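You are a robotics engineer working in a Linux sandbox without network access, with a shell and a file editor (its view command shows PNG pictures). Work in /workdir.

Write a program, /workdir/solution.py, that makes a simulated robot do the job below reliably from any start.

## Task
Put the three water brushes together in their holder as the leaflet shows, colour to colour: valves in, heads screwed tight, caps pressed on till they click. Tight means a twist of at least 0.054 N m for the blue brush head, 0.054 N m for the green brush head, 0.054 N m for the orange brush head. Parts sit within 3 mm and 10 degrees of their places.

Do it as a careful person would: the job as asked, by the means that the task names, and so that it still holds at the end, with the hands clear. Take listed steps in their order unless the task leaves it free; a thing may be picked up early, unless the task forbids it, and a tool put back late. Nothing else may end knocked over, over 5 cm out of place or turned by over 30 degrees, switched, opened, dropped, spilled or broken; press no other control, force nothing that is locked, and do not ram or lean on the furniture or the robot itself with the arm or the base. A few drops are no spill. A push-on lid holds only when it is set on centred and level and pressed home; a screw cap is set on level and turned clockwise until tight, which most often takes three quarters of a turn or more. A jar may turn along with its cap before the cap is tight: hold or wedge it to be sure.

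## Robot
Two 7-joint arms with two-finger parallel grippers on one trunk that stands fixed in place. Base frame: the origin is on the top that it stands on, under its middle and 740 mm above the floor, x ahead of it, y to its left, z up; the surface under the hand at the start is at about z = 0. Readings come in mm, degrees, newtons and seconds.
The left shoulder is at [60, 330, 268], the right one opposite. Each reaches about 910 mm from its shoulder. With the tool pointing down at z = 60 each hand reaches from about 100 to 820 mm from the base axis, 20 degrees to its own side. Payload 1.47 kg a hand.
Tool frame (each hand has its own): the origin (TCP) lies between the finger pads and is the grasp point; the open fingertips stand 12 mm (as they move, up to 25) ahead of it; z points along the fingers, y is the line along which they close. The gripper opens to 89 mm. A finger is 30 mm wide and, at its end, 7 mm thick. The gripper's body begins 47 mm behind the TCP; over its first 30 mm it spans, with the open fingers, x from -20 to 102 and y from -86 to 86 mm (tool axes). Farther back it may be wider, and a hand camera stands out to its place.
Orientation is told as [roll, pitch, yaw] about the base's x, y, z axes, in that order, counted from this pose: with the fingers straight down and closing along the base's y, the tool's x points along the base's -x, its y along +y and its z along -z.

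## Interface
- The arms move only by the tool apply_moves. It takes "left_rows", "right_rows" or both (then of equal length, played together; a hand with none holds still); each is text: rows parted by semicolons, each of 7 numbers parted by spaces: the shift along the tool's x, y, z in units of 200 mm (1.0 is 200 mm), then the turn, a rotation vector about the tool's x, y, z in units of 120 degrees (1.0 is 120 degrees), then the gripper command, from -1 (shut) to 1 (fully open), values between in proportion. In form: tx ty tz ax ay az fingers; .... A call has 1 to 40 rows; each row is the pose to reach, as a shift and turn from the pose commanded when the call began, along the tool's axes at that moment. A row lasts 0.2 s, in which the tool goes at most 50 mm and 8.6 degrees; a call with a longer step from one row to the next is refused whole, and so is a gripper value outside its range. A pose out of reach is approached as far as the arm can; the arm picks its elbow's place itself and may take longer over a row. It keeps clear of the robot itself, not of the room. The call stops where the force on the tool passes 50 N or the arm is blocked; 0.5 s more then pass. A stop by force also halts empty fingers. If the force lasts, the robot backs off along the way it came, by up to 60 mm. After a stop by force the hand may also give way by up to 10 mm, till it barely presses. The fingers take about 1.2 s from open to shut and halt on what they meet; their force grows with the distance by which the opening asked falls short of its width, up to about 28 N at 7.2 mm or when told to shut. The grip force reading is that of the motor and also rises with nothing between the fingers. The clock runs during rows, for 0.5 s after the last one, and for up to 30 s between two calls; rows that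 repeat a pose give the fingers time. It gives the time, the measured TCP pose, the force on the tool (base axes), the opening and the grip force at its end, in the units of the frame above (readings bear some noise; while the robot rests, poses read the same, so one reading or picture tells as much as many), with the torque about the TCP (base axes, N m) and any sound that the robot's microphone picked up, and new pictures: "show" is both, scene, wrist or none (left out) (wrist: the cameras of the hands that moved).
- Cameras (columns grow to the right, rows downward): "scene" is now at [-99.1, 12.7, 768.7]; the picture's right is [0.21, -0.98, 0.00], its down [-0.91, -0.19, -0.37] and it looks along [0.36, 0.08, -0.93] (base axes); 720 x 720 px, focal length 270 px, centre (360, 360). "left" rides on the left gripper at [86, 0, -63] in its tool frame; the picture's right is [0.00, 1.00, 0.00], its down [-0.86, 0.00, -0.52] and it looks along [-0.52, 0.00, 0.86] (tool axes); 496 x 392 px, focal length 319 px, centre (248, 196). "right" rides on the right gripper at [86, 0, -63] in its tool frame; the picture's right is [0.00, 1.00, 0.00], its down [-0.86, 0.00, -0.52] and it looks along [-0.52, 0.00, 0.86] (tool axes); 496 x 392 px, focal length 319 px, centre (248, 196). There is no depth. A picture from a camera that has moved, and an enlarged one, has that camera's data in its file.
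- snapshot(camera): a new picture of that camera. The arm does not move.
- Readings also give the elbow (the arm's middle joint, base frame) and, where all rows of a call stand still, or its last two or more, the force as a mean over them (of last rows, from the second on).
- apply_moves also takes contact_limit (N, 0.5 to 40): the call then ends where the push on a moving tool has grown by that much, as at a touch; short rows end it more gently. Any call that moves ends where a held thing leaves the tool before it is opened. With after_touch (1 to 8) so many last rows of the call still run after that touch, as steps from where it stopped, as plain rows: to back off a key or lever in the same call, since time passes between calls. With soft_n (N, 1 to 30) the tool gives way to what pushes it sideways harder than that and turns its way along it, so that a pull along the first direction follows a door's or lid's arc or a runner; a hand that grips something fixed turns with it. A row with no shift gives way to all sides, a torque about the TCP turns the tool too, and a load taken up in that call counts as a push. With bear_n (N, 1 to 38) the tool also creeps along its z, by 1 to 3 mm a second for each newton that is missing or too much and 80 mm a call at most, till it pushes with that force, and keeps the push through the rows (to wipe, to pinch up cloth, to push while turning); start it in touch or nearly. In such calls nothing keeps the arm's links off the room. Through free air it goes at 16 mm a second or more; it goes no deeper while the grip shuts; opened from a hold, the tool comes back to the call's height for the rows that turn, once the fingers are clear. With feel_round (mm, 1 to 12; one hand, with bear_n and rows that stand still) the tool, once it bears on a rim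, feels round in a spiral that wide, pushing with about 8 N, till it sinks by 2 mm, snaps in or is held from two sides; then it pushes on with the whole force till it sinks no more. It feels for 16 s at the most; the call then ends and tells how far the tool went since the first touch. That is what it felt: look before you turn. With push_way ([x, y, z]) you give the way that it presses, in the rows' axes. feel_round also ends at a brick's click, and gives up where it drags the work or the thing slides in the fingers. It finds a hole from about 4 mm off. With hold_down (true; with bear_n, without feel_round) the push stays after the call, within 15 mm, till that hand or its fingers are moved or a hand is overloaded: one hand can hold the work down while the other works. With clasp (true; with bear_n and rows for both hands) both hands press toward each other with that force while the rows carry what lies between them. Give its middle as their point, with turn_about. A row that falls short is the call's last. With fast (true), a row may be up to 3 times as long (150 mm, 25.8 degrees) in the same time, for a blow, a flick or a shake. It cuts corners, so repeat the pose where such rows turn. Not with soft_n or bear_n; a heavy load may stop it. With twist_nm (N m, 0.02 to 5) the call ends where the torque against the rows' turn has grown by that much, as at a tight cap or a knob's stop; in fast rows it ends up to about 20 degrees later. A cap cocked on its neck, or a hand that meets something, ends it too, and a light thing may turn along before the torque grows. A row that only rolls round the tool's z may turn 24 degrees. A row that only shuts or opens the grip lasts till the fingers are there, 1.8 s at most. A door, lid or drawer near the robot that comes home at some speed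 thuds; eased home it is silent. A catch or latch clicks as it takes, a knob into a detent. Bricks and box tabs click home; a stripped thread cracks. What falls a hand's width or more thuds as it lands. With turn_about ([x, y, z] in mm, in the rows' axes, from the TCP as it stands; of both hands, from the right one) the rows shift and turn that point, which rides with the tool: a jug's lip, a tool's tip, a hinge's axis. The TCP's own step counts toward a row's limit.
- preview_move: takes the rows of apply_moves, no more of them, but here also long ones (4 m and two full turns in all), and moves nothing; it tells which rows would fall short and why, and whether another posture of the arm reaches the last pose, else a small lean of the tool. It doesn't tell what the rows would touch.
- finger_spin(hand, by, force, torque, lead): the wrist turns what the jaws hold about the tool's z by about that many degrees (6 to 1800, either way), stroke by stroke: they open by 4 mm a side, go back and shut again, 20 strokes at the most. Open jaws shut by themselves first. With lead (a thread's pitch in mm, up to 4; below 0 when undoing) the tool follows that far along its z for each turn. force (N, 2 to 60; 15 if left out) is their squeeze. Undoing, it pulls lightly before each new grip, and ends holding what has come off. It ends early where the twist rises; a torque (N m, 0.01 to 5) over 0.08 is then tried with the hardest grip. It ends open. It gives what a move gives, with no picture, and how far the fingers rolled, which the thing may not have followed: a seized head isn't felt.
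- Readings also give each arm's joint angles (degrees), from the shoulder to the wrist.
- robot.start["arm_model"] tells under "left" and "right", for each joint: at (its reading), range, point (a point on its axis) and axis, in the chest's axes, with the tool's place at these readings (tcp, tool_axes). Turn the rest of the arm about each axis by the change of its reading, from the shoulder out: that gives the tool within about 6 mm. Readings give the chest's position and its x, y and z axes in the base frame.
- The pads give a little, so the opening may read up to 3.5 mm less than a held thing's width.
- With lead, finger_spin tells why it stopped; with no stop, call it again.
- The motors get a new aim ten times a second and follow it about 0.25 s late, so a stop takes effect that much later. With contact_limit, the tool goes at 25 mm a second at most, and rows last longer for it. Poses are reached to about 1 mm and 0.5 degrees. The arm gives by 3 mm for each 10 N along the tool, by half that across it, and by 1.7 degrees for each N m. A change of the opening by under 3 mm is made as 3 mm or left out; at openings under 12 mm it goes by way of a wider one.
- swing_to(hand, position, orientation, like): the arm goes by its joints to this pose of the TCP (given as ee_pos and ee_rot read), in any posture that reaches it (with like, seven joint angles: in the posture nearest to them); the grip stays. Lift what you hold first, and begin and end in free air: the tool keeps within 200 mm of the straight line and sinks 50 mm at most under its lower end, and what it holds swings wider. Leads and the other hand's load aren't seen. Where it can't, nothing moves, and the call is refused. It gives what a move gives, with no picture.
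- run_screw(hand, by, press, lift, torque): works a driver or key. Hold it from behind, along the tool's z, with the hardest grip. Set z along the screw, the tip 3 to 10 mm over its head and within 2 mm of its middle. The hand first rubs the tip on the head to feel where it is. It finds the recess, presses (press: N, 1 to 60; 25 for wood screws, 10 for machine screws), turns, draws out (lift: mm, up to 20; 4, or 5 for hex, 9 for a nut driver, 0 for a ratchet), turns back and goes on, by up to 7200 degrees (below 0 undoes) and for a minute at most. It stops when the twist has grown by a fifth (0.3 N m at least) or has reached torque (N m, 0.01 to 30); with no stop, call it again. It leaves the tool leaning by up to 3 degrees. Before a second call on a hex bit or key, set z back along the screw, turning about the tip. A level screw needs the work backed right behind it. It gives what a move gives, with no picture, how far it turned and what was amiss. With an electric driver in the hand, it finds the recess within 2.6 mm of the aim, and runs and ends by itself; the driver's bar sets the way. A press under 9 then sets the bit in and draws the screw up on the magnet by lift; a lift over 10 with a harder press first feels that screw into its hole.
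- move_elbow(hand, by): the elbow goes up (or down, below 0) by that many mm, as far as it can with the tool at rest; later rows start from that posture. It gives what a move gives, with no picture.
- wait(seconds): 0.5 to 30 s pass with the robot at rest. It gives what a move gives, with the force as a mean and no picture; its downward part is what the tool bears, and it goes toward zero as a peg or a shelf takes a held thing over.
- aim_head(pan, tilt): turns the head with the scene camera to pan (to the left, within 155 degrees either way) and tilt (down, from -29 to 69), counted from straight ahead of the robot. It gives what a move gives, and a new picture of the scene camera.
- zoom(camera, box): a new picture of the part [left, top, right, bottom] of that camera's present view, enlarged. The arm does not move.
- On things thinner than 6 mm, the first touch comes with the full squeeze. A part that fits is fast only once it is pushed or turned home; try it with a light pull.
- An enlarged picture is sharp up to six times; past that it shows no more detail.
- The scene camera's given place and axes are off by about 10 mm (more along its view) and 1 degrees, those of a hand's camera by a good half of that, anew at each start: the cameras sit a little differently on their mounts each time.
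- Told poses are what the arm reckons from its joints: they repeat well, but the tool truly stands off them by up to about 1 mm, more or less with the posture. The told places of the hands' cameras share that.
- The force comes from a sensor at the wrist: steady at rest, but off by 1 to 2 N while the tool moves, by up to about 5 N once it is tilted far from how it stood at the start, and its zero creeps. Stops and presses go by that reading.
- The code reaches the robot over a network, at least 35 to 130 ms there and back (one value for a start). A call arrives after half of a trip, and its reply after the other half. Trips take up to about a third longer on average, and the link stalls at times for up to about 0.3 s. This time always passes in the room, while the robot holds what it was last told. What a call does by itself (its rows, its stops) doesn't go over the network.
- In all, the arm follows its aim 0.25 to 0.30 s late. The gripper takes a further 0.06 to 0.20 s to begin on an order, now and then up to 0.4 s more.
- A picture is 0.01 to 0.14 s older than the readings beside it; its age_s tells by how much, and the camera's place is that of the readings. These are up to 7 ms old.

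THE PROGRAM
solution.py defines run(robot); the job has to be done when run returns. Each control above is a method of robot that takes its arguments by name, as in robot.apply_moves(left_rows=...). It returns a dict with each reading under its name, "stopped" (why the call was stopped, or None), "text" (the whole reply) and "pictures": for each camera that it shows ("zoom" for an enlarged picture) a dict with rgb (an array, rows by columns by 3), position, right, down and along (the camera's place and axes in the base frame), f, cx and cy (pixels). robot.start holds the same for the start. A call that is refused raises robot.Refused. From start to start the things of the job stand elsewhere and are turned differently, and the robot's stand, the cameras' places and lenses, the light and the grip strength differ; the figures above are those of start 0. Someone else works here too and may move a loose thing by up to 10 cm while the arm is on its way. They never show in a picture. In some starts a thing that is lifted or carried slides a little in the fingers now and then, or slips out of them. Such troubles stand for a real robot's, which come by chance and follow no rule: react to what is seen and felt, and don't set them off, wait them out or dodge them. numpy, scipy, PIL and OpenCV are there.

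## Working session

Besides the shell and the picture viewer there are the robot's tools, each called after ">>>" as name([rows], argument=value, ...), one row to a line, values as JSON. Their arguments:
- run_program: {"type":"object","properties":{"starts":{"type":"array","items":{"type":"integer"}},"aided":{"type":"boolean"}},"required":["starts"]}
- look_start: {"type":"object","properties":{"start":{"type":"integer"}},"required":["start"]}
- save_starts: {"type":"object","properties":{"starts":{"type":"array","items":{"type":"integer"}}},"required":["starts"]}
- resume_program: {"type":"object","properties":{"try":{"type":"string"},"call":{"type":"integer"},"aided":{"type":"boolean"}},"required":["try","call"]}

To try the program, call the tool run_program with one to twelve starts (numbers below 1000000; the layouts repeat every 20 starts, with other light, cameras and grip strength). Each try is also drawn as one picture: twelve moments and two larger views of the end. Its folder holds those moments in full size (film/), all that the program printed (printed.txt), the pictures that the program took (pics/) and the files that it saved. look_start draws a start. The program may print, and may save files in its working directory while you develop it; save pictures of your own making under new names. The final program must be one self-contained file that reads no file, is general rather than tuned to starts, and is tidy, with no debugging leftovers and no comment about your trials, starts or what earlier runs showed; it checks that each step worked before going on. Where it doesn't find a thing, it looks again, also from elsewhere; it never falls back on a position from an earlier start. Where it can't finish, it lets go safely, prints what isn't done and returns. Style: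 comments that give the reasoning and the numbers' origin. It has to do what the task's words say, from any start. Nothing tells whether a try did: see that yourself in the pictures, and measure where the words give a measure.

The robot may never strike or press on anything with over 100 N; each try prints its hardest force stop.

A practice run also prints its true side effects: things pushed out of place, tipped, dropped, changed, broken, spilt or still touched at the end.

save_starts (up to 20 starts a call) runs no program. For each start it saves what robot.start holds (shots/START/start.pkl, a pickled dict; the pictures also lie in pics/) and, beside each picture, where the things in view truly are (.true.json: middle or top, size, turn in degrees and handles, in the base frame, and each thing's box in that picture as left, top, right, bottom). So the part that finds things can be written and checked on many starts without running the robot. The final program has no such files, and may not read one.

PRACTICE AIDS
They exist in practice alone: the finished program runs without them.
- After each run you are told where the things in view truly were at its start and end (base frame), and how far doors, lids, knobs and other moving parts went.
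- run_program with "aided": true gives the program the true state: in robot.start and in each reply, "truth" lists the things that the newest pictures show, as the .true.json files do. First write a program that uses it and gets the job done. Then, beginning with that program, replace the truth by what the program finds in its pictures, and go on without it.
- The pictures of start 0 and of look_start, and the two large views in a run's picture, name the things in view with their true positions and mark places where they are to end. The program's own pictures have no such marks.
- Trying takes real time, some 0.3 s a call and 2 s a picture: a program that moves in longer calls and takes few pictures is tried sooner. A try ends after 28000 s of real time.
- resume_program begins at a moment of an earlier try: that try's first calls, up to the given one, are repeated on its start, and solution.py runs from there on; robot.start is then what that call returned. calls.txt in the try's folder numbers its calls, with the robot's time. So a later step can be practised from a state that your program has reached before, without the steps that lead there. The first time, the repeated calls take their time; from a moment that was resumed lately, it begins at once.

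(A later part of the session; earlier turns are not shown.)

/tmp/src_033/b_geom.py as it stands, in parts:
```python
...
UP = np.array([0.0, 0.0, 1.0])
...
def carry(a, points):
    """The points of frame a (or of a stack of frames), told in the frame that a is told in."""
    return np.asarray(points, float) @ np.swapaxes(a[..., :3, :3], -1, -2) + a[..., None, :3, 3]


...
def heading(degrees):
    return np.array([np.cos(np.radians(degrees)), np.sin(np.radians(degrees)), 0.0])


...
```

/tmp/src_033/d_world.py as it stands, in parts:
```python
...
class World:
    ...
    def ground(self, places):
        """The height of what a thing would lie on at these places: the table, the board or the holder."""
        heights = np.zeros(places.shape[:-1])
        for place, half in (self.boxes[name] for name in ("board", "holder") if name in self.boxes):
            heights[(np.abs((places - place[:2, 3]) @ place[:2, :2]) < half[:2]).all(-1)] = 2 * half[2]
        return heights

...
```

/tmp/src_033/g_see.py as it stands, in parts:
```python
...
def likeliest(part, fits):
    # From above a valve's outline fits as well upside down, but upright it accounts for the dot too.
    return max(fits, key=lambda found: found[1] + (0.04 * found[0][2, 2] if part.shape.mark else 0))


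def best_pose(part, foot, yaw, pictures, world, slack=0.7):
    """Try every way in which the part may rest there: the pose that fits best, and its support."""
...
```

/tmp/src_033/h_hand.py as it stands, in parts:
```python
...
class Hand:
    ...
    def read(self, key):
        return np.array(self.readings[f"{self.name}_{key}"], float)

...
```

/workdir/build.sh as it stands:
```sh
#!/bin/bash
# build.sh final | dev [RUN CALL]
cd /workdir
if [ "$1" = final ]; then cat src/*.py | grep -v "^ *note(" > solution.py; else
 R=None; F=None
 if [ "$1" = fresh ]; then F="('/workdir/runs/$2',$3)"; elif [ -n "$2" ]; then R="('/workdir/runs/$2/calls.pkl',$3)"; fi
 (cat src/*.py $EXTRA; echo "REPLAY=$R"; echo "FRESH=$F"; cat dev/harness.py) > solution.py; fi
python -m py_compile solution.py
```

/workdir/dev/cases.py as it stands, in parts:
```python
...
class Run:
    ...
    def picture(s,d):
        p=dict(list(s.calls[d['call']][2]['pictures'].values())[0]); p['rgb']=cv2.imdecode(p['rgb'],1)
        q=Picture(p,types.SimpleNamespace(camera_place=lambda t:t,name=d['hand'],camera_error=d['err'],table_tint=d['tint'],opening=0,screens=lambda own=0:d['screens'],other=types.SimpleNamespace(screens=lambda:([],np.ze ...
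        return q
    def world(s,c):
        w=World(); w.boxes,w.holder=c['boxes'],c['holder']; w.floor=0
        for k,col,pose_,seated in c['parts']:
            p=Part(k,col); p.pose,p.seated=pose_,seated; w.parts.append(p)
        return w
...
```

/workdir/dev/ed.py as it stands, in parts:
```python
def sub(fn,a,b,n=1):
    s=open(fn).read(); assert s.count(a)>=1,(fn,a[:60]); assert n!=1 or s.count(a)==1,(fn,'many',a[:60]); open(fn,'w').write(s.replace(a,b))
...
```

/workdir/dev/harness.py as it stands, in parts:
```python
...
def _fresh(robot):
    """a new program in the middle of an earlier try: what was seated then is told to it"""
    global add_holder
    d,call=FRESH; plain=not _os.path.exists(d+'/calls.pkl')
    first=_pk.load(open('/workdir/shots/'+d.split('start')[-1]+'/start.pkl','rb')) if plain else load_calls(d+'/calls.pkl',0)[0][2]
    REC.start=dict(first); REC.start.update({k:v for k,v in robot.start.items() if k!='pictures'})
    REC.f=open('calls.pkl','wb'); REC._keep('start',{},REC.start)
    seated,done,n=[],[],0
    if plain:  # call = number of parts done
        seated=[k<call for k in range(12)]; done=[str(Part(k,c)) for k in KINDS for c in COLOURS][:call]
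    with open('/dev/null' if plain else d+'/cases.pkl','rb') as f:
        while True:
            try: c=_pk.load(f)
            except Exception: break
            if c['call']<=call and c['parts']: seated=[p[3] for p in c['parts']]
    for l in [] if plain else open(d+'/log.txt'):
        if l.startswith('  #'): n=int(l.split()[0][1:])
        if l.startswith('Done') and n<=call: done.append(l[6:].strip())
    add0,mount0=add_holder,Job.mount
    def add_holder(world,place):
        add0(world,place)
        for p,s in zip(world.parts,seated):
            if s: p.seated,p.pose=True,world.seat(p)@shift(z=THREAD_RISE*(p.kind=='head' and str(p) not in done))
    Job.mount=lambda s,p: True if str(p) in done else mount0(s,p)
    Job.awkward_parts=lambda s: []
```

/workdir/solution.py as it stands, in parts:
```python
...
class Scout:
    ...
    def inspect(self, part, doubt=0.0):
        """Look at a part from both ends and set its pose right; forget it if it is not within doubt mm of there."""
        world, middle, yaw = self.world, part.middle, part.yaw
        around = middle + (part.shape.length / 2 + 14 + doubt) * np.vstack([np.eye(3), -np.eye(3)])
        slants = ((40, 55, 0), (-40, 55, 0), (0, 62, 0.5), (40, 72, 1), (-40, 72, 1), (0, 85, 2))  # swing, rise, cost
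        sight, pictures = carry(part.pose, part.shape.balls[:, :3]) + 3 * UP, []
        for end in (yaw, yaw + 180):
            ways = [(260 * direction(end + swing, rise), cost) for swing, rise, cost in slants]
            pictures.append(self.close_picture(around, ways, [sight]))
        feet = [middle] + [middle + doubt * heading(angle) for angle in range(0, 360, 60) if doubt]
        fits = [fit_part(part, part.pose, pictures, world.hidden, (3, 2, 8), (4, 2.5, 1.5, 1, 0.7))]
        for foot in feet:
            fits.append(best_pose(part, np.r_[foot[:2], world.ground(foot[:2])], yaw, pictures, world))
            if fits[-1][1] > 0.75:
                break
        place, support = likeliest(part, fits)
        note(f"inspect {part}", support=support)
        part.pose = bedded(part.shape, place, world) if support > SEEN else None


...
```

```bash
cd /workdir; cat src/k_job.py
```

```text
# ---------------------------------------------------------------------------------------------------
# The job
# ---------------------------------------------------------------------------------------------------

KINDS = ("barrel", "valve", "head", "cap")  # the leaflet's steps
FINE = (4, 2.5, 1.5, 1, 0.7)  # reaches of a fit in close pictures
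THERE = 0.35  # support that confirms a part where it is expected; an outline on nothing gets up to 0.25
THREAD_RISE = 4.4  # a head stands this much higher before its three turns
STROKE = 120  # in a longer roll of the hand the robot swings its elbow far out
TIGHT = 0.12  # N m: twice what is asked, since the wrist reads to 0.01 only; a head bears 0.3
# For each kind: how far above its seat a part is surely in, the step in which the mouth is searched for,
# and the push in N. A barrel needs a firm one to slide down the chamfer of its socket, which cannot give way.
ENTRY = {"barrel": (20, 1.0, 12), "valve": (5, 0.9, 4.5), "head": (THREAD_RISE + 4, 0.7, 4.5), "cap": (8, 1.2, 4.5)}
# The middle and two rings of a hexagonal grid, each taken crosswise.
SEARCH = np.array([radius * heading(first + angle)[:2] for radius, first in ((1, 0), (1.73, 30), (2, 0))
                   for angle in (0, 180, 60, 240, 120, 300)])


class Job:
    def __init__(self, robot):
        self.world, readings = World(), dict(robot.start)
        self.hands = [Hand(robot, name, readings, self.world) for name in ("left", "right")]
        self.hands[0].other, self.hands[1].other = self.hands[::-1]
        self.world.pedestals = [hand.arm.shoulder for hand in self.hands]
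        for hand in self.hands:  # the walls are no nearer than where the arms are
            self.world.walls = np.maximum(self.world.walls, (hand.body()[:, :2] + hand.body()[:, 3:]).max(0) + 15)
        self.world.parts = [Part(kind, colour) for kind in KINDS for colour in COLOURS]
        self.scout = Scout(self.world, self.hands)
        self.finished = []

    # Taking and putting down

    def look_before_touching(self, hand, part, posture, opening):
        """Bring a hand near a part and give the part's pose as that hand sees it, which is what its fingers need."""
        hand.clear_the_way()
        for wide in (FULL_OPENING, 60, opening):  # fingers less far apart hide more of the part
            view = hand.withdrawn(posture, wide, -hand.arm.tool_at(posture)[:3, 2])
            if hand.room(view[None], wide)[0] > 8:
                break
        hand.go_to(view, wide)
        pictures = hand.look_both_ways(carry(part.pose, part.shape.bounds(9)))
        starts = [part.pose]
        if -1 in part.shape.stands:  # the ends of a cap or a valve may have been mistaken; here they are seen best
            starts.append(part.pose @ shift(z=part.shape.length) @ turn(x=180))
        hidden = functools.partial(self.world.hidden, without=self.world.brush(part.colour))  # it may be stuck on it
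        fits = [fit_part(part, start, pictures, hidden, (2, 0.8, 3), FINE, slack=0.1) for start in starts]
        place, support = likeliest(part, fits)
        note(f"look {part}", support=[f[1] for f in fits], moved=(inverse(part.pose) @ place)[:3, 3], turned=rotation_vector(inverse(part.pose) @ place))
        if support < THERE:
            part.pose, part.seated = None, False
            raise Setback(f"the {part} is not where it was")
        ends = [(0, 0, 0), (0, 0, part.shape.length)]
        if np.linalg.norm(carry(place, ends) - carry(part.pose, ends), axis=1).max() > 6:
            part.pose = bedded(part.shape, place, self.world)
            raise Setback(f"the {part} lies otherwise than was planned for")
        hand.grip(opening)
        hand.glide(posture)
        return place

    def pick(self, part, grasp):
        hand, shape = grasp.hand, part.shape
        place = self.look_before_touching(hand, part, grasp.posture, grasp.opening)
        tool = off_the_table(place @ grasp.tool, grasp.opening, 0)  # glare can make a part seem to lie too low
        hand.way_out = shift(*STAND_OFF * grasp.way) @ tool
        hand.line(shift(*(shape.radius + 20) * grasp.way) @ tool, step=15, rest=1)
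        if not hand.line(shift(*6 * grasp.way) @ tool, step=3, contact_limit=5):
            hand.line(tool, step=1.5, rest=1, contact_limit=5)
        if np.linalg.norm(hand.tool[:3, 3] - tool[:3, 3]) > 2.5:
            hand.back_out()
            self.scout.inspect(part, doubt=6)
            raise Setback(f"the fingers met something on their way to the {part}")
        hand.grip(0)
        if not -3.5 < hand.opening - 2 * shape.radius < 2.5:
            hand.grip(grasp.opening)
            hand.back_out()
            self.scout.inspect(part, doubt=6)
            raise Setback(f"the fingers did not shut on the {part} as they should")
        # The pads have brought the part's axis into the plane between them.
        origin, axis = (inverse(hand.tool) @ place)[:3, [3, 2]].T * (1, 0, 1)
        hand.held, hand.in_hand, part.pose = part, frame(origin, axis, (1e-3, 0, -1)), None
        hand.back_out()

    def look_in_hand(self, hand, pictures):
        """Find how the held part sits now: it may have slid or turned in the plane between the pads.

        The hand's own camera lies in that plane, so it takes a second picture, from the side, to tell.
        """
        part, shape = hand.held, hand.held.shape
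        tool = pictures[0].told @ inverse(CAMERA_MOUNT)
        start, pivot = tool @ hand.in_hand, np.clip(inverse(hand.in_hand)[2, 3] - 15, *shape.grip)
        outline = outline_of(shape.pieces)
        spread = (2, 0.5, 2, 1, 2, 0.5) if len(pictures) > 1 else (0.02, 0.5, 1, 1, 0.05, 0.5)
        place, support = fit(outline, start, pictures, spread, FINE[1:], self.world.hidden, pivot, 0.02)
        if support < 0.6 and len(pictures) > 1:
            # It may have slid a long way, but glare lowers the support too, so another pose has to fit far better.
            starts = [varied(start, (across, 0, along, 0, lean, 0), pivot)
                      for across, along in ((0, 0), (-5, 0), (5, 0), (0, -6), (0, 6)) for lean in (0, -15, 15)]
            fits = [fit(outline, one, pictures, (3, 0.5, 3, 1, 8, 0.5), (6,) + FINE, self.world.hidden, pivot, 0.02)
                    for one in starts]
            place, support = max([(place, support)] + fits, key=lambda found: found[1] + 0.1 * (found[0] is place))
        note(f"in hand {part}", n=len(pictures), support=support, moved=(inverse(start) @ place)[:3, 3], turned=rotation_vector(inverse(start) @ place))
        if support < THERE:
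            raise Setback(f"the {part} is not seen well in the fingers")
        hand.in_hand = inverse(tool) @ place

    def release(self, hand, place):
        part, hand.held = hand.held, None
        part.pose = place
        hand.grip(2 * part.shape.radius + 10)

    def put_aside(self, hand):
        """Put the held part down on free table."""
        part = hand.held
        place, tool, posture = plan_putting_aside(hand, part, self.hands)
        note(f"aside {part}", at=place[:3, 3], axis=place[:3, 2])
        hand.go_to(posture)
        hand.way_out = shift(z=STAND_OFF) @ tool
        hand.line(shift(z=14) @ tool, step=15)
        hand.line(shift(z=-3) @ tool, step=1.2, contact_limit=4)
        self.release(hand, place)
        hand.back_out()
        self.scout.inspect(part, doubt=8)

    def nudge(self, plan):
        """Roll or push a part away from what it lies against."""
        hand, part = plan.hand, plan.part
        note(f"nudge {part}", stroke=plan.stroke, rolls=plan.rolls)
        place = self.look_before_touching(hand, part, plan.posture, 0)
        tool = shift(*carry(place, [part.shape.length / 2 * UP])[0] - part.middle) @ plan.tool
        hand.way_out = shift(z=STAND_OFF) @ tool
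        hand.line(shift(z=10 if plan.rolls else 26) @ tool, step=15)
        hand.line(shift(z=-5 * plan.rolls) @ tool, step=1.2, contact_limit=4)
        if abs(hand.tool[2, 3] - tool[2, 3]) < 3.5:
            if plan.rolls:
                hand.line(shift(z=-1.5) @ hand.aim)  # the arm gives 3 mm for 10 N, so this bears with 5 N
            hand.line(shift(*plan.stroke) @ hand.aim, step=2, contact_limit=8)
            part.pose, hand.way_out = plan.after, shift(z=STAND_OFF) @ hand.tool
        hand.back_out()
        self.scout.inspect(part, doubt=10)

    def free_up(self, part):
        """Move a part that cannot be gripped in a way fit for setting it in, or what hems it in, by one step.

        Gives whether the part itself now lies on free table.
        """
        for one in [part] + neighbours(part, self.world):
            grasp = plan_grasp(one, self.hands)
            if grasp is not None:
                self.pick(one, grasp)
                self.put_aside(grasp.hand)
                return one is part
        plan = plan_nudge(part, self.hands)
        if plan is None:  # perhaps it is not the part at all, or the map is wrong: it is looked for anew
            part.decoys.append(part.middle)
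            part.pose = None
            raise Setback(f"the fingers cannot get at the {part}")
        self.nudge(plan)
        return False

    def awkward_parts(self):
        """Go through the job in thought, to find the parts that will be out of reach when their turn comes."""
        awkward = []
        with contextlib.ExitStack() as thought:
            for part in self.world.parts:
                if part.pose is not None and plan_grasp(part, self.hands, self.world.seat(part)) is None:
                    awkward.append(part)
                thought.enter_context(imagined(part, self.world.seat(part)))
        return awkward

    # Setting in

    def look_at_stack(self, part, base, pictures, play, least=THERE):
        """The pose of the socket's floor under a part's brush, which may be play mm off; None if it is hidden.

        The brush's seated parts are fitted as one body; before there are any, the holder's patches.
        """
        beneath = self.world.brush(part.colour)
        pieces = [(name, corners + one.shape.seat * UP) for one in beneath for name, corners in one.shape.pieces]
        patches = inverse(self.world.seat(Part("barrel", part.colour))) @ self.world.holder
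        pieces = pieces or [(name, carry(patches, corners)) for name, corners in PATCHES]
        lean = play / 2 if beneath else 0.1  # the socket lets a barrel lean and turn a little
        place, support = fit(outline_of(pieces), base, pictures, (play, play, play, lean, lean, 6 * lean),
                             (6,) * (play > 2) + FINE, functools.partial(self.world.hidden, without=beneath),
                             part.shape.mouth[2], 0.08)
        note(f"stack {part}", by=pictures[0].hand.name, support=support, moved=(carry(place, [part.shape.mouth]) - carry(base, [part.shape.mouth]))[0], turned=rotation_vector(inverse(base) @ place))
        return place if support > least else None

    def line_up(self, hand, base, target, watched, least=THERE):
        """Measure the held part and its seat in the same pictures, so that the cameras' errors cancel."""
        part = hand.held
        around = np.vstack([carry(base, target), carry(hand.tool @ hand.in_hand, part.shape.bounds(9, 0, 40))])
        pictures = [hand.picture(around)]
        seen = self.look_at_stack(part, base, pictures, 0.3)
        base = base if seen is None else seen
        if watched:
            side = hand.other.picture(around)
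            seen = self.look_at_stack(part, base, [side], 3, least)
            if seen is not None:
                # The two arms' ideas of a place differ by about 2 mm; the seat tells by how much.
                side.told = shift(*(base - seen)[:3] @ (*part.shape.mouth, 1)) @ side.told
                pictures.append(side)
        self.look_in_hand(hand, pictures)
        return base

    @staticmethod
    def feel_for_mouth(hand, tool_at, width):
        """Lower the held part gently at spots round its aim, till it goes in; gives whether it has.

        Rubbing would drag the brush along, so it is lifted between the spots, but only just: a head that
        has got over the valve is kept on it, which then guides it to the neck.
        """
        (sure, step, push), height = ENTRY[hand.held.kind], hand.held.shape.sinks + 1
        for offset in np.vstack([(0, 0), width * step * SEARCH]):
            hand.reach(tool_at(height + 2, offset), step=4)
            hand.line(tool_at(-0.5, offset), step=1.3, contact_limit=push)
            height = hand.tool[2, 3] - tool_at(0)[2, 3]
            note(f"peck {hand.held}", offset=offset, height=height, heard=hand.heard)
            if height < sure:
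                return True
        return False

    def set_in(self, hand):
        """Bring the held part over its seat, line it up by sight, lower it till it is in, and let go."""
        part, world, shape = hand.held, self.world, hand.held.shape
        spin, posture, _ = plan_setting(hand, part, inverse(hand.in_hand), world.seat(part), leeway=3)
        if posture is None:
            raise Setback(f"the {part} cannot be set in as it is held")
        hand.go_to(posture)
        base = world.seat(part) @ shift(z=-shape.seat)
        target = box_corners((28, 30, 0) if part.kind == "barrel" else (14, 14, 16)) + shape.mouth
        target[:, 2] -= 12 * (part.kind != "barrel")
        seen = self.look_at_stack(part, base, hand.look_both_ways(carry(base, target)), 2)
        base = base if seen is None else seen  # the holder is bolted down, so its place stays good to 2 mm

        def tool_at(height, offset=(0, 0)):
            seat = pose(world.holder[:3, :3], carry(base, [shape.mouth])[0] - shape.sinks * UP)
            return seat @ spin @ shift(*offset, height) @ inverse(hand.in_hand)

        hand.way_out = hand.aim
        hand.line(tool_at(shape.sinks + 20), step=10, contact_limit=5)
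        sights = [carry(hand.tool @ hand.in_hand, shape.skin(0, 9 if part.kind == "valve" else 40)),
                  carry(base, (target - target.mean(0)) * 0.6 + target.mean(0))]
        watched = self.scout.post_observer(hand, sights, world.brush(part.colour))
        base, hand.heard = self.line_up(hand, base, target, watched), ""
        # Each search tries other spots. After the first, even a side view that glare has spoilt is better than none.
        for width, least in ((1, THERE), (1.5, 0), (0.7, 0)):
            hand.way_out = tool_at(shape.sinks + 35)
            hand.reach(tool_at(shape.sinks + 8), step=10)
            base = self.line_up(hand, base, target, watched, least)
            if self.feel_for_mouth(hand, tool_at, width):
                break
        else:
            raise Setback(f"the {part} does not go in")
        with contextlib.suppress(Setback):
            hand.other.park()  # before this hand backs out towards it
        hand.way_out, part.seated = hand.tool @ shift(z=-STAND_OFF), True
        self.release(hand, world.seat(part) @ shift(z=THREAD_RISE * (part.kind == "head")))
        part.clicked = "snap" in hand.heard
        hand.back_out()

    def find_on_brush(self, part, seat, pictures):
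        """The pose of a part that should be on its seat. If it is not, it counts as loose again."""
        shape = part.shape
        beneath = self.world.brush(part.colour) if part.kind != "valve" else [part]  # the neck hides a valve's stem
        hidden = functools.partial(self.world.hidden, without=beneath)
        fits = [fit_part(part, seat @ shift(z=z), pictures, hidden, (1, 3, 1.5), FINE, slack=0.1)
                for z in np.arange(0, shape.sinks + 3, 5)]
        # A long part's sides fit at any height, so a higher place has to fit clearly better.
        place, support = max(fits, key=lambda found: found[1] - 0.1 * (abs(found[0][2, 3] - part.pose[2, 3]) > 3))
        height = place[2, 3] - seat[2, 3]
        note(f"seated {part}", height=height, support=support, off=(inverse(seat) @ place)[:2, 3], tilt=tilt_of(place))
        if support < THERE or height > ENTRY[part.kind][0] + 2:
            part.pose, part.seated = place if support > SEEN else None, False
            raise Setback(f"the {part} has not stayed in its place")
        return place

    def height_over_seat(self, part):
        """Measure from the side how high a part sits, against the holder's patches in the same picture."""
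        world, seat = self.world, self.world.seat(part)
        top = carry(seat, part.shape.skin(part.shape.sinks if part.kind in ("barrel", "valve") else 0, np.inf))
        patches = carry(world.holder, np.vstack([corners for _, corners in PATCHES]))
        around = np.vstack([carry(seat, part.shape.bounds(15, part.shape.length - 18)), patches])
        ways = [(distance * direction(azimuth, rise), rise / 20)
                for azimuth in range(0, 360, 20) for rise in (20, 35) for distance in (280, 360)]
        picture = self.scout.close_picture(around, ways, [top, patches], world.brush(part.colour))
        holder, _ = fit(outline_of(PATCHES), world.holder, [picture], (2, 2, 2, 0.2, 0.2, 0.5), FINE, world.hidden)
        seat = holder @ inverse(world.holder) @ seat
        return self.find_on_brush(part, seat, [picture])[2, 3] - seat[2, 3]

    # Making fast

    def from_above(self, part, tip_height, opening, roll=0):
        """Bring a hand over a seated part, fingers down: the hand, and its pose with the tips at that height on it.

        From that pose the hand is free to roll by so many degrees.
        """
        options, load = [], gripper_balls(opening)
        for hand, yaw in itertools.product(self.hands, range(0, 360, 30)):
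            tool = frame(carry(part.pose, [(tip_height + fingertip(opening)) * UP])[0], -UP, heading(yaw))
            tools = np.array([shift(z=STAND_OFF) @ tool] + [tool @ turn(z=angle) for angle in range(0, roll + 1, 20)])
            room = self.world.clearance(carry_balls(tools, load[load[:, 3] > 6]), part).min()
            posture, cost = hand.postures(tools, load)
            if posture is not None and room > 0:
                options.append((cost + crowding(room, 25) + 0.1 * np.abs(posture - hand.q).sum(), hand, posture, tool))
        if not options:
            raise Setback("no hand can get above the holder")
        _, hand, posture, tool = min(options, key=lambda option: option[0])
        hand.go_to(posture, opening)
        pictures = hand.look_both_ways(carry(part.pose, part.shape.bounds(9)))
        place = self.find_on_brush(part, self.world.seat(part), pictures)
        tool = shift(*(place - part.pose)[:3] @ (0, 0, tip_height, 1)) @ tool
        hand.way_out = shift(z=STAND_OFF) @ tool
        return hand, tool

    def screw_tight(self, head):
        """Turn the head stroke by stroke, till the wrist has felt it tight in two strokes running.

        Clockwise is a positive roll. The thread sinks half a mm in a stroke; the hand presses on by as much again.
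        """
        loose, stops = 2 * head.shape.radius + 14, 0
        hand, tool = self.from_above(head, 4, loose, STROKE)
        if hand.line(tool, step=6, rest=1, contact_limit=6):
            raise Setback(f"the fingers met something on their way to the {head}")
        for _ in range(16):  # its three turns take nine strokes
            hand.line(tool, rest=1)
            hand.grip(0)
            try:
                if abs(hand.opening - 2 * head.shape.radius) > 3.5:
                    raise Setback(f"the {head} is not between the fingers")
                tight = hand.line(tool @ shift(z=1) @ turn(z=STROKE), degrees=3 if stops else 8, twist_nm=TIGHT)
                note("stroke", tight=tight, turned=rotation_vector(inverse(tool) @ hand.tool)[2], tz=hand.read("torque")[2], fz=hand.read("contact_force")[2])
            finally:
                hand.grip(loose)
            stops = stops + 1 if tight else 0
            if stops == 2:
                head.pose = self.world.seat(head)
                hand.back_out()
                return
        raise Setback(f"the {head} does not get tight")

    def press(self, part, force):
        """Push on a part with the shut fingertips, a step at a time, till it clicks or bears this force."""
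        hand, tool = self.from_above(part, part.shape.length, 0)
        hand.heard = ""
        hand.line(shift(z=7) @ tool, step=15, rest=2)
        idle = hand.read("contact_force")[2]
        if not hand.line(shift(z=-5) @ tool, step=1, contact_limit=4):
            raise Setback(f"the {part} is not felt in its place")
        for _ in range(25):  # a step adds 2 to 6 N
            if "snap" in hand.heard or hand.read("contact_force")[2] - idle > force:
                break
            drift = (hand.tool - tool)[:2, 3]  # the arm gives way sideways too
            hand.line(shift(*-0.7 * drift, -1.8) @ hand.aim, rest=2)
        note("press", push=hand.read("contact_force")[2] - idle, heard=hand.heard, steps=_)
        part.clicked |= "snap" in hand.heard
        hand.back_out()

    # The whole

    def recover(self):
        """After a setback: get the fingers out, and put down what they still hold."""
        for hand in self.hands:
            hand.back_out()
            if hand.held is not None:
                self.put_aside(hand)

    def persist(self, part, step, tries):
        """Repeat a step, which tells when it has reached its end; gives whether it has."""
        setbacks = 0
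        for hand in self.hands:
            hand.dead_ends = hand.dead_ends[:0]  # things stand otherwise by now
        for _ in range(tries + 8):  # a part that is hemmed in takes several steps to free
            try:
                self.recover()
                if step(part):
                    return True
            except (Setback, ValueError) as setback:  # a picture that shows nothing leaves nothing to compute with
                print(f"Setback: {setback}")
                part.failures += 1
                setbacks += 1
                if setbacks == tries:
                    break
        return False

    def make_room(self, part):
        if part.pose is None:
            self.scout.survey([part])
        return self.free_up(part)

    def mount(self, part):
        if not part.seated:
            if part.pose is None:
                self.scout.survey([part])
            grasp = plan_grasp(part, self.hands, self.world.seat(part))
            if grasp is None:
                self.free_up(part)
                return False
            self.pick(part, grasp)
            self.set_in(grasp.hand)
        if part.kind == "head":
            self.screw_tight(part)
        if part.kind == "cap" and not part.clicked:
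            self.press(part, 39)  # push fits take up to 35 N, and the robot stops by itself at 50 N
        height = self.height_over_seat(part)
        if height > 2.5:
            if part.kind != "head":
                self.press(part, 12)
            raise Setback(f"the {part} stood {height:.0f} mm too high")
        if part.kind == "cap" and not part.clicked:
            raise Setback(f"the {part} has not clicked")
        return True

    def assemble(self):
        parts = self.world.parts
        self.persist(parts[0], lambda _: self.scout.survey(parts) or True, 2)
        if self.world.holder is None:
            return
        # While no brush stands in the holder there is more room to move such parts.
        for part in self.awkward_parts():
            self.persist(part, self.make_room, 3)
        for level, kind in enumerate(KINDS):
            # A part that fails gets a second turn after the others of its kind.
            for part in 2 * [one for one in parts if one.kind == kind]:
                is_next = sum(one.colour == part.colour for one in self.finished) == level
                if is_next and self.persist(part, self.mount, 5):
                    self.finished.append(part)
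                    print(f"Done: {part}")

    def leave(self):
        """Let go of what is still held, and take both hands clear."""
        for _ in range(2):
            with contextlib.suppress(Setback):
                self.recover()
        for hand in self.hands:
            with contextlib.suppress(Setback):
                if hand.held is not None:  # no free place could be reached, so it is set down where it is
                    hand.way_out = hand.aim
                    hand.line(shift(z=-hand.tool[2, 3]) @ hand.aim, step=10, contact_limit=4)
                    self.release(hand, None)
        for hand in 2 * self.hands:
            with contextlib.suppress(Setback):
                hand.clear_the_way()


def run(robot):
    job = Job(robot)
    try:
        job.assemble()
    finally:
        job.leave()
    missing = [str(part) for part in job.world.parts if part not in job.finished]
    print("Not done: " + ", ".join(missing) if missing else "All three brushes are put together.")
```

```bash
cd /workdir; export OMP_NUM_THREADS=1; cat > dev/t53.py <<'E'
exec(open('/workdir/dev/cases.py').read().split("if __name__")[0])
import sys,time
for name in sys.argv[1:]:
    run=Run(name)
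    for c in run.cases:
        if not c['what'].startswith('inspect') or c['kw']['support']>0.62 or not c['fits']: continue
        f=[f for f in c['fits'] if len(f['pics'])==2]
        if not f: continue
        f=max(f,key=lambda f:f['support']); w=run.world(c); pics=[run.picture(d) for d in f['pics']]
        part=[p for p in w.parts if c['what']=='inspect '+str(p)][0]
        if part.pose is None: continue
        mid,yaw=part.middle,part.yaw; t=time.time()
        out=[]
        for r in (6,):
            fits=[best_pose(part,np.r_[(mid+r*heading(a))[:2],w.ground((mid+r*heading(a))[:2])],yaw,pics,w) for a in range(0,360,60)]
            pl,s=likeliest(part,fits); out.append((r,round(s,2),np.round(carry(pl,[part.shape.length/2*UP])[0])))
        print(name,c['call'],c['what'],round(c['kw']['support'],2),np.round(mid),out,round(time.time()-t,1))
E
python dev/t53.py 033_start295 $(cd runs; ls -d 026_start50)
```

```text
033_start295 95 inspect orange cap 0.36 [ 120. -101.    9.] [(6, np.float64(0.64), array([ 113., -104.,    9.]))] 2.1
033_start295 100 inspect orange cap 0.4 [306.  -2.  20.] [(6, np.float64(0.4), array([295.,  -3.,  20.]))] 2.0
033_start295 104 inspect orange cap 0.31 [313. -20.  22.] [(6, np.float64(0.5), array([310., -21.,  15.]))] 2.1
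033_start295 108 inspect orange cap 0.36 [281. -96.  22.] [(6, np.float64(0.51), array([278., -93.,  16.]))] 2.1
033_start295 113 inspect orange cap 0.43 [381. 205.  48.] [(6, np.float64(0.47), array([379., 198.,  42.]))] 2.1
033_start295 140 inspect orange cap 0.51 [368.  63.  40.] [(6, np.float64(0.49), array([362.,  64.,  40.]))] 2.0
033_start295 849 inspect orange cap 0.34 [380. 172.  50.] [(6, np.float64(0.34), array([383., 169.,  49.]))] 2.1
033_start295 853 inspect orange cap 0.41 [366. 219.  46.] [(6, np.float64(0.38), array([359., 221.,  47.]))] 2.0
033_start295 858 inspect orange cap 0.42 [380.  74.  48.] [(6, np.float64(0.45), array([371.,  78.,  63.]))] 2.2
033_start295 864 inspect orange cap 0.33 [ 120. -101.    9.] [(6, np.float64(0.64), array([ 113., -104.,    9.]))] 1.5
033_start295 869 inspect orange cap 0.36 [367.  63.  62.] [(6, np.float64(0.37), array([376.,  56.,  61.]))] 1.3
033_start295 892 inspect orange cap 0.39 [ 249. -129.   18.] [(6, np.float64(0.31), array([ 246., -139.,   21.]))] 1.9
033_start295 898 inspect orange cap 0.38 [380. 216.  60.] [(6, np.float64(0.43), array([379., 206.,  44.]))] 1.5
033_start295 904 inspect orange cap 0.41 [301. -47.  20.] [(6, np.float64(0.46), array([299., -46.,  16.]))] 2.1
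026_start50 212 inspect orange head 0.39 [385.  21.  29.] [(6, np.float64(0.43), array([385.,  29.,  26.]))] 2.0
026_start50 217 inspect orange head 0.42 [405.  25.   6.] [(6, np.float64(0.45), array([405.,  24.,  11.]))] 1.7
026_start50 222 inspect orange head 0.45 [388.   4.   7.] [(6, np.float64(0.42), array([391.,   3.,   8.]))] 1.6
026_start50 226 inspect orange head 0.31 [350.  91.  66.] [(6, np.float64(0.32), array([347.,  85.,  42.]))] 1.4
026_start50 230 inspect orange head 0.3 [347.  69.  45.] [(6, np.float64(0.35), array([347.,  73.,  49.]))] 1.4
026_start50 258 inspect orange head 0.32 [ 498. -340.    6.] [(6, np.float64(0.45), array([ 487., -346.,    5.]))] 1.4
026_start50 263 inspect orange head 0.42 [392.  29.   6.] [(6, np.float64(0.5), array([386.,  25.,  11.]))] 1.3
026_start50 267 inspect orange head 0.34 [367.  13.  28.] [(6, np.float64(0.34), array([373.,  17.,  25.]))] 1.2
026_start50 272 inspect orange head 0.29 [368.  82.  42.] [(6, np.float64(0.32), array([362.,  82.,  42.]))] 1.6
026_start50 277 inspect orange head 0.29 [346.  95.  45.] [(6, np.float64(0.34), array([349.,  87.,  43.]))] 1.3
026_start50 600 inspect orange head 0.31 [349.  69.  44.] [(6, np.float64(0.34), array([346.,  79.,  50.]))] 1.4
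026_start50 627 inspect orange head 0.35 [ 500. -354.    7.] [(6, np.float64(0.46), array([ 490., -351.,   30.]))] 1.3
026_start50 636 inspect orange head 0.46 [ 485. -343.   28.] [(6, np.float64(0.58), array([ 485., -348.,   28.]))] 0.6
026_start50 643 inspect orange head 0.38 [378.  40.   7.] [(6, np.float64(0.37), array([383.,  42.,   8.]))] 1.3
026_start50 647 inspect orange head 0.39 [389.   3.   6.] [(6, np.float64(0.42), array([391.,   3.,   8.]))] 1.5
026_start50 652 inspect orange head 0.47 [358.  25.   6.] [(6, np.float64(0.89), array([368.,  23.,   9.]))] 1.4
026_start50 674 inspect orange head 0.37 [403.  19.   8.] [(6, np.float64(0.4), array([405.,  22.,  10.]))] 1.4
026_start50 678 inspect orange head 0.38 [391.  30.   6.] [(6, np.float64(0.46), array([386.,  25.,  11.]))] 1.5
026_start50 683 inspect orange head 0.29 [360.  41.   5.] [(6, np.float64(0.31), array([371.,  43.,   2.]))] 1.8
026_start50 707 inspect orange head 0.38 [378.  40.   7.] [(6, np.float64(0.38), array([382.,  43.,   9.]))] 1.3
026_start50 712 inspect orange head 0.36 [375.   7.   6.] [(6, np.float64(0.38), array([373.,  19.,  31.]))] 1.3
026_start50 716 inspect orange head 0.33 [352.  10.   6.] [(6, np.float64(0.33), array([352.,  12.,   6.]))] 1.4
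026_start50 741 inspect orange head 0.27 [ 509. -347.    6.] [(6, np.float64(0.32), array([ 498., -339.,    7.]))] 1.5
026_start50 750 inspect orange head 0.34 [ 501. -361.    6.] [(6, np.float64(0.34), array([ 501., -361.,    7.]))] 2.1
026_start50 756 inspect orange head 0.52 [357.  24.   6.] [(6, np.float64(0.89), array([368.,  23.,   9.]))] 2.4
```

```bash
cd /workdir; grep "inspect" runs/02[4-8]_*/log.txt runs/033_*/log.txt | grep support= | awk -F'support=' '$2>=0.47 && $2<0.67' | sed 's#runs/##; s#/log.txt##'; grep -n "SEEN" src/*.py
```

```text
025_start31:* inspect blue cap support=0.57
025_start33:* inspect orange barrel support=0.64
025_start34:* inspect valve of the blue brush support=0.62
025_start35:* inspect orange cap support=0.64
025_start36:* inspect blue head support=0.64
025_start37:* inspect blue cap support=0.62
026_start36:* inspect blue head support=0.65
026_start50:* inspect orange head support=0.47
026_start50:* inspect orange head support=0.52
026_start52:* inspect green head support=0.66
027_start43:* inspect orange cap support=0.66
027_start43:* inspect orange cap support=0.66
028_start55:* inspect blue head support=0.66
028_start55:* inspect orange cap support=0.64
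033_start211:* inspect blue cap support=0.61
033_start274:* inspect orange cap support=0.66
033_start295:* inspect orange cap support=0.51
033_start295:* inspect orange cap support=0.65
033_start316:* inspect blue head support=0.66
033_start423:* inspect orange cap support=0.66
src/j_scout.py:12:SEEN = 0.5  # a part that is there has 0.6 or more of its outline on edges, one that is not below 0.45
src/j_scout.py:69:                    if fit_part(part, part.pose, pictures, world.hidden, (1, 1, 2), (2.5, 1.5))[1] < SEEN:
src/j_scout.py:179:        part.pose = bedded(part.shape, place, world) if support > SEEN else None
src/k_job.py:275:            part.pose, part.seated = place if support > SEEN else None, False
```

```bash
cd /workdir; export OMP_NUM_THREADS=1; python - <<'E'
exec(open('dev/ed.py').read())
sub(S,"""SEEN = 0.5  # a part that is there has 0.6 or more of its outline on edges, one that is not below 0.45""",
"""SEEN = 0.53  # a part that is there has about 0.6 or more of its outline on edges, one that is not up to 0.5""")
sub(S,"""        feet = [middle] + [middle + doubt * heading(angle) for angle in range(0, 360, 60) if doubt]
""","""        # Even a part that has not moved gets starts 6 mm round it, as a fit can settle on its shadow.
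        feet = [middle] + [middle + max(doubt, 6) * heading(angle) for angle in range(0, 360, 60)]
""")
E
./build.sh final; awk 'length>120' solution.py; grep -n "note(\|truth\|open(\|pickle\|import " solution.py; wc solution.py; cp solution.py dev/final_2.py; python -m pyflakes solution.py 2>&1 | head; cat src/a_head.py
```

```text
7:import collections
8:import contextlib
9:import copy
10:import functools
11:import itertools
13:import cv2
14:import numpy as np
15:from scipy import ndimage
16:from scipy.spatial.transform import Rotation
  2131  14968 117539 solution.py
python3.13: No module named pyflakes
"""Put three water brushes together in their holder: barrels, valves, heads, caps.

The hand cameras map the table and find the parts. Each part is looked at again just before it is
gripped and once more in the fingers, is set in by feel, and is checked before the next one is begun.
Lengths are in mm and angles in degrees (joint angles in radians); a pose is a 4 x 4 matrix.
"""
import collections
import contextlib
import copy
import functools
import itertools

import cv2
import numpy as np
from scipy import ndimage
from scipy.spatial.transform import Rotation
```

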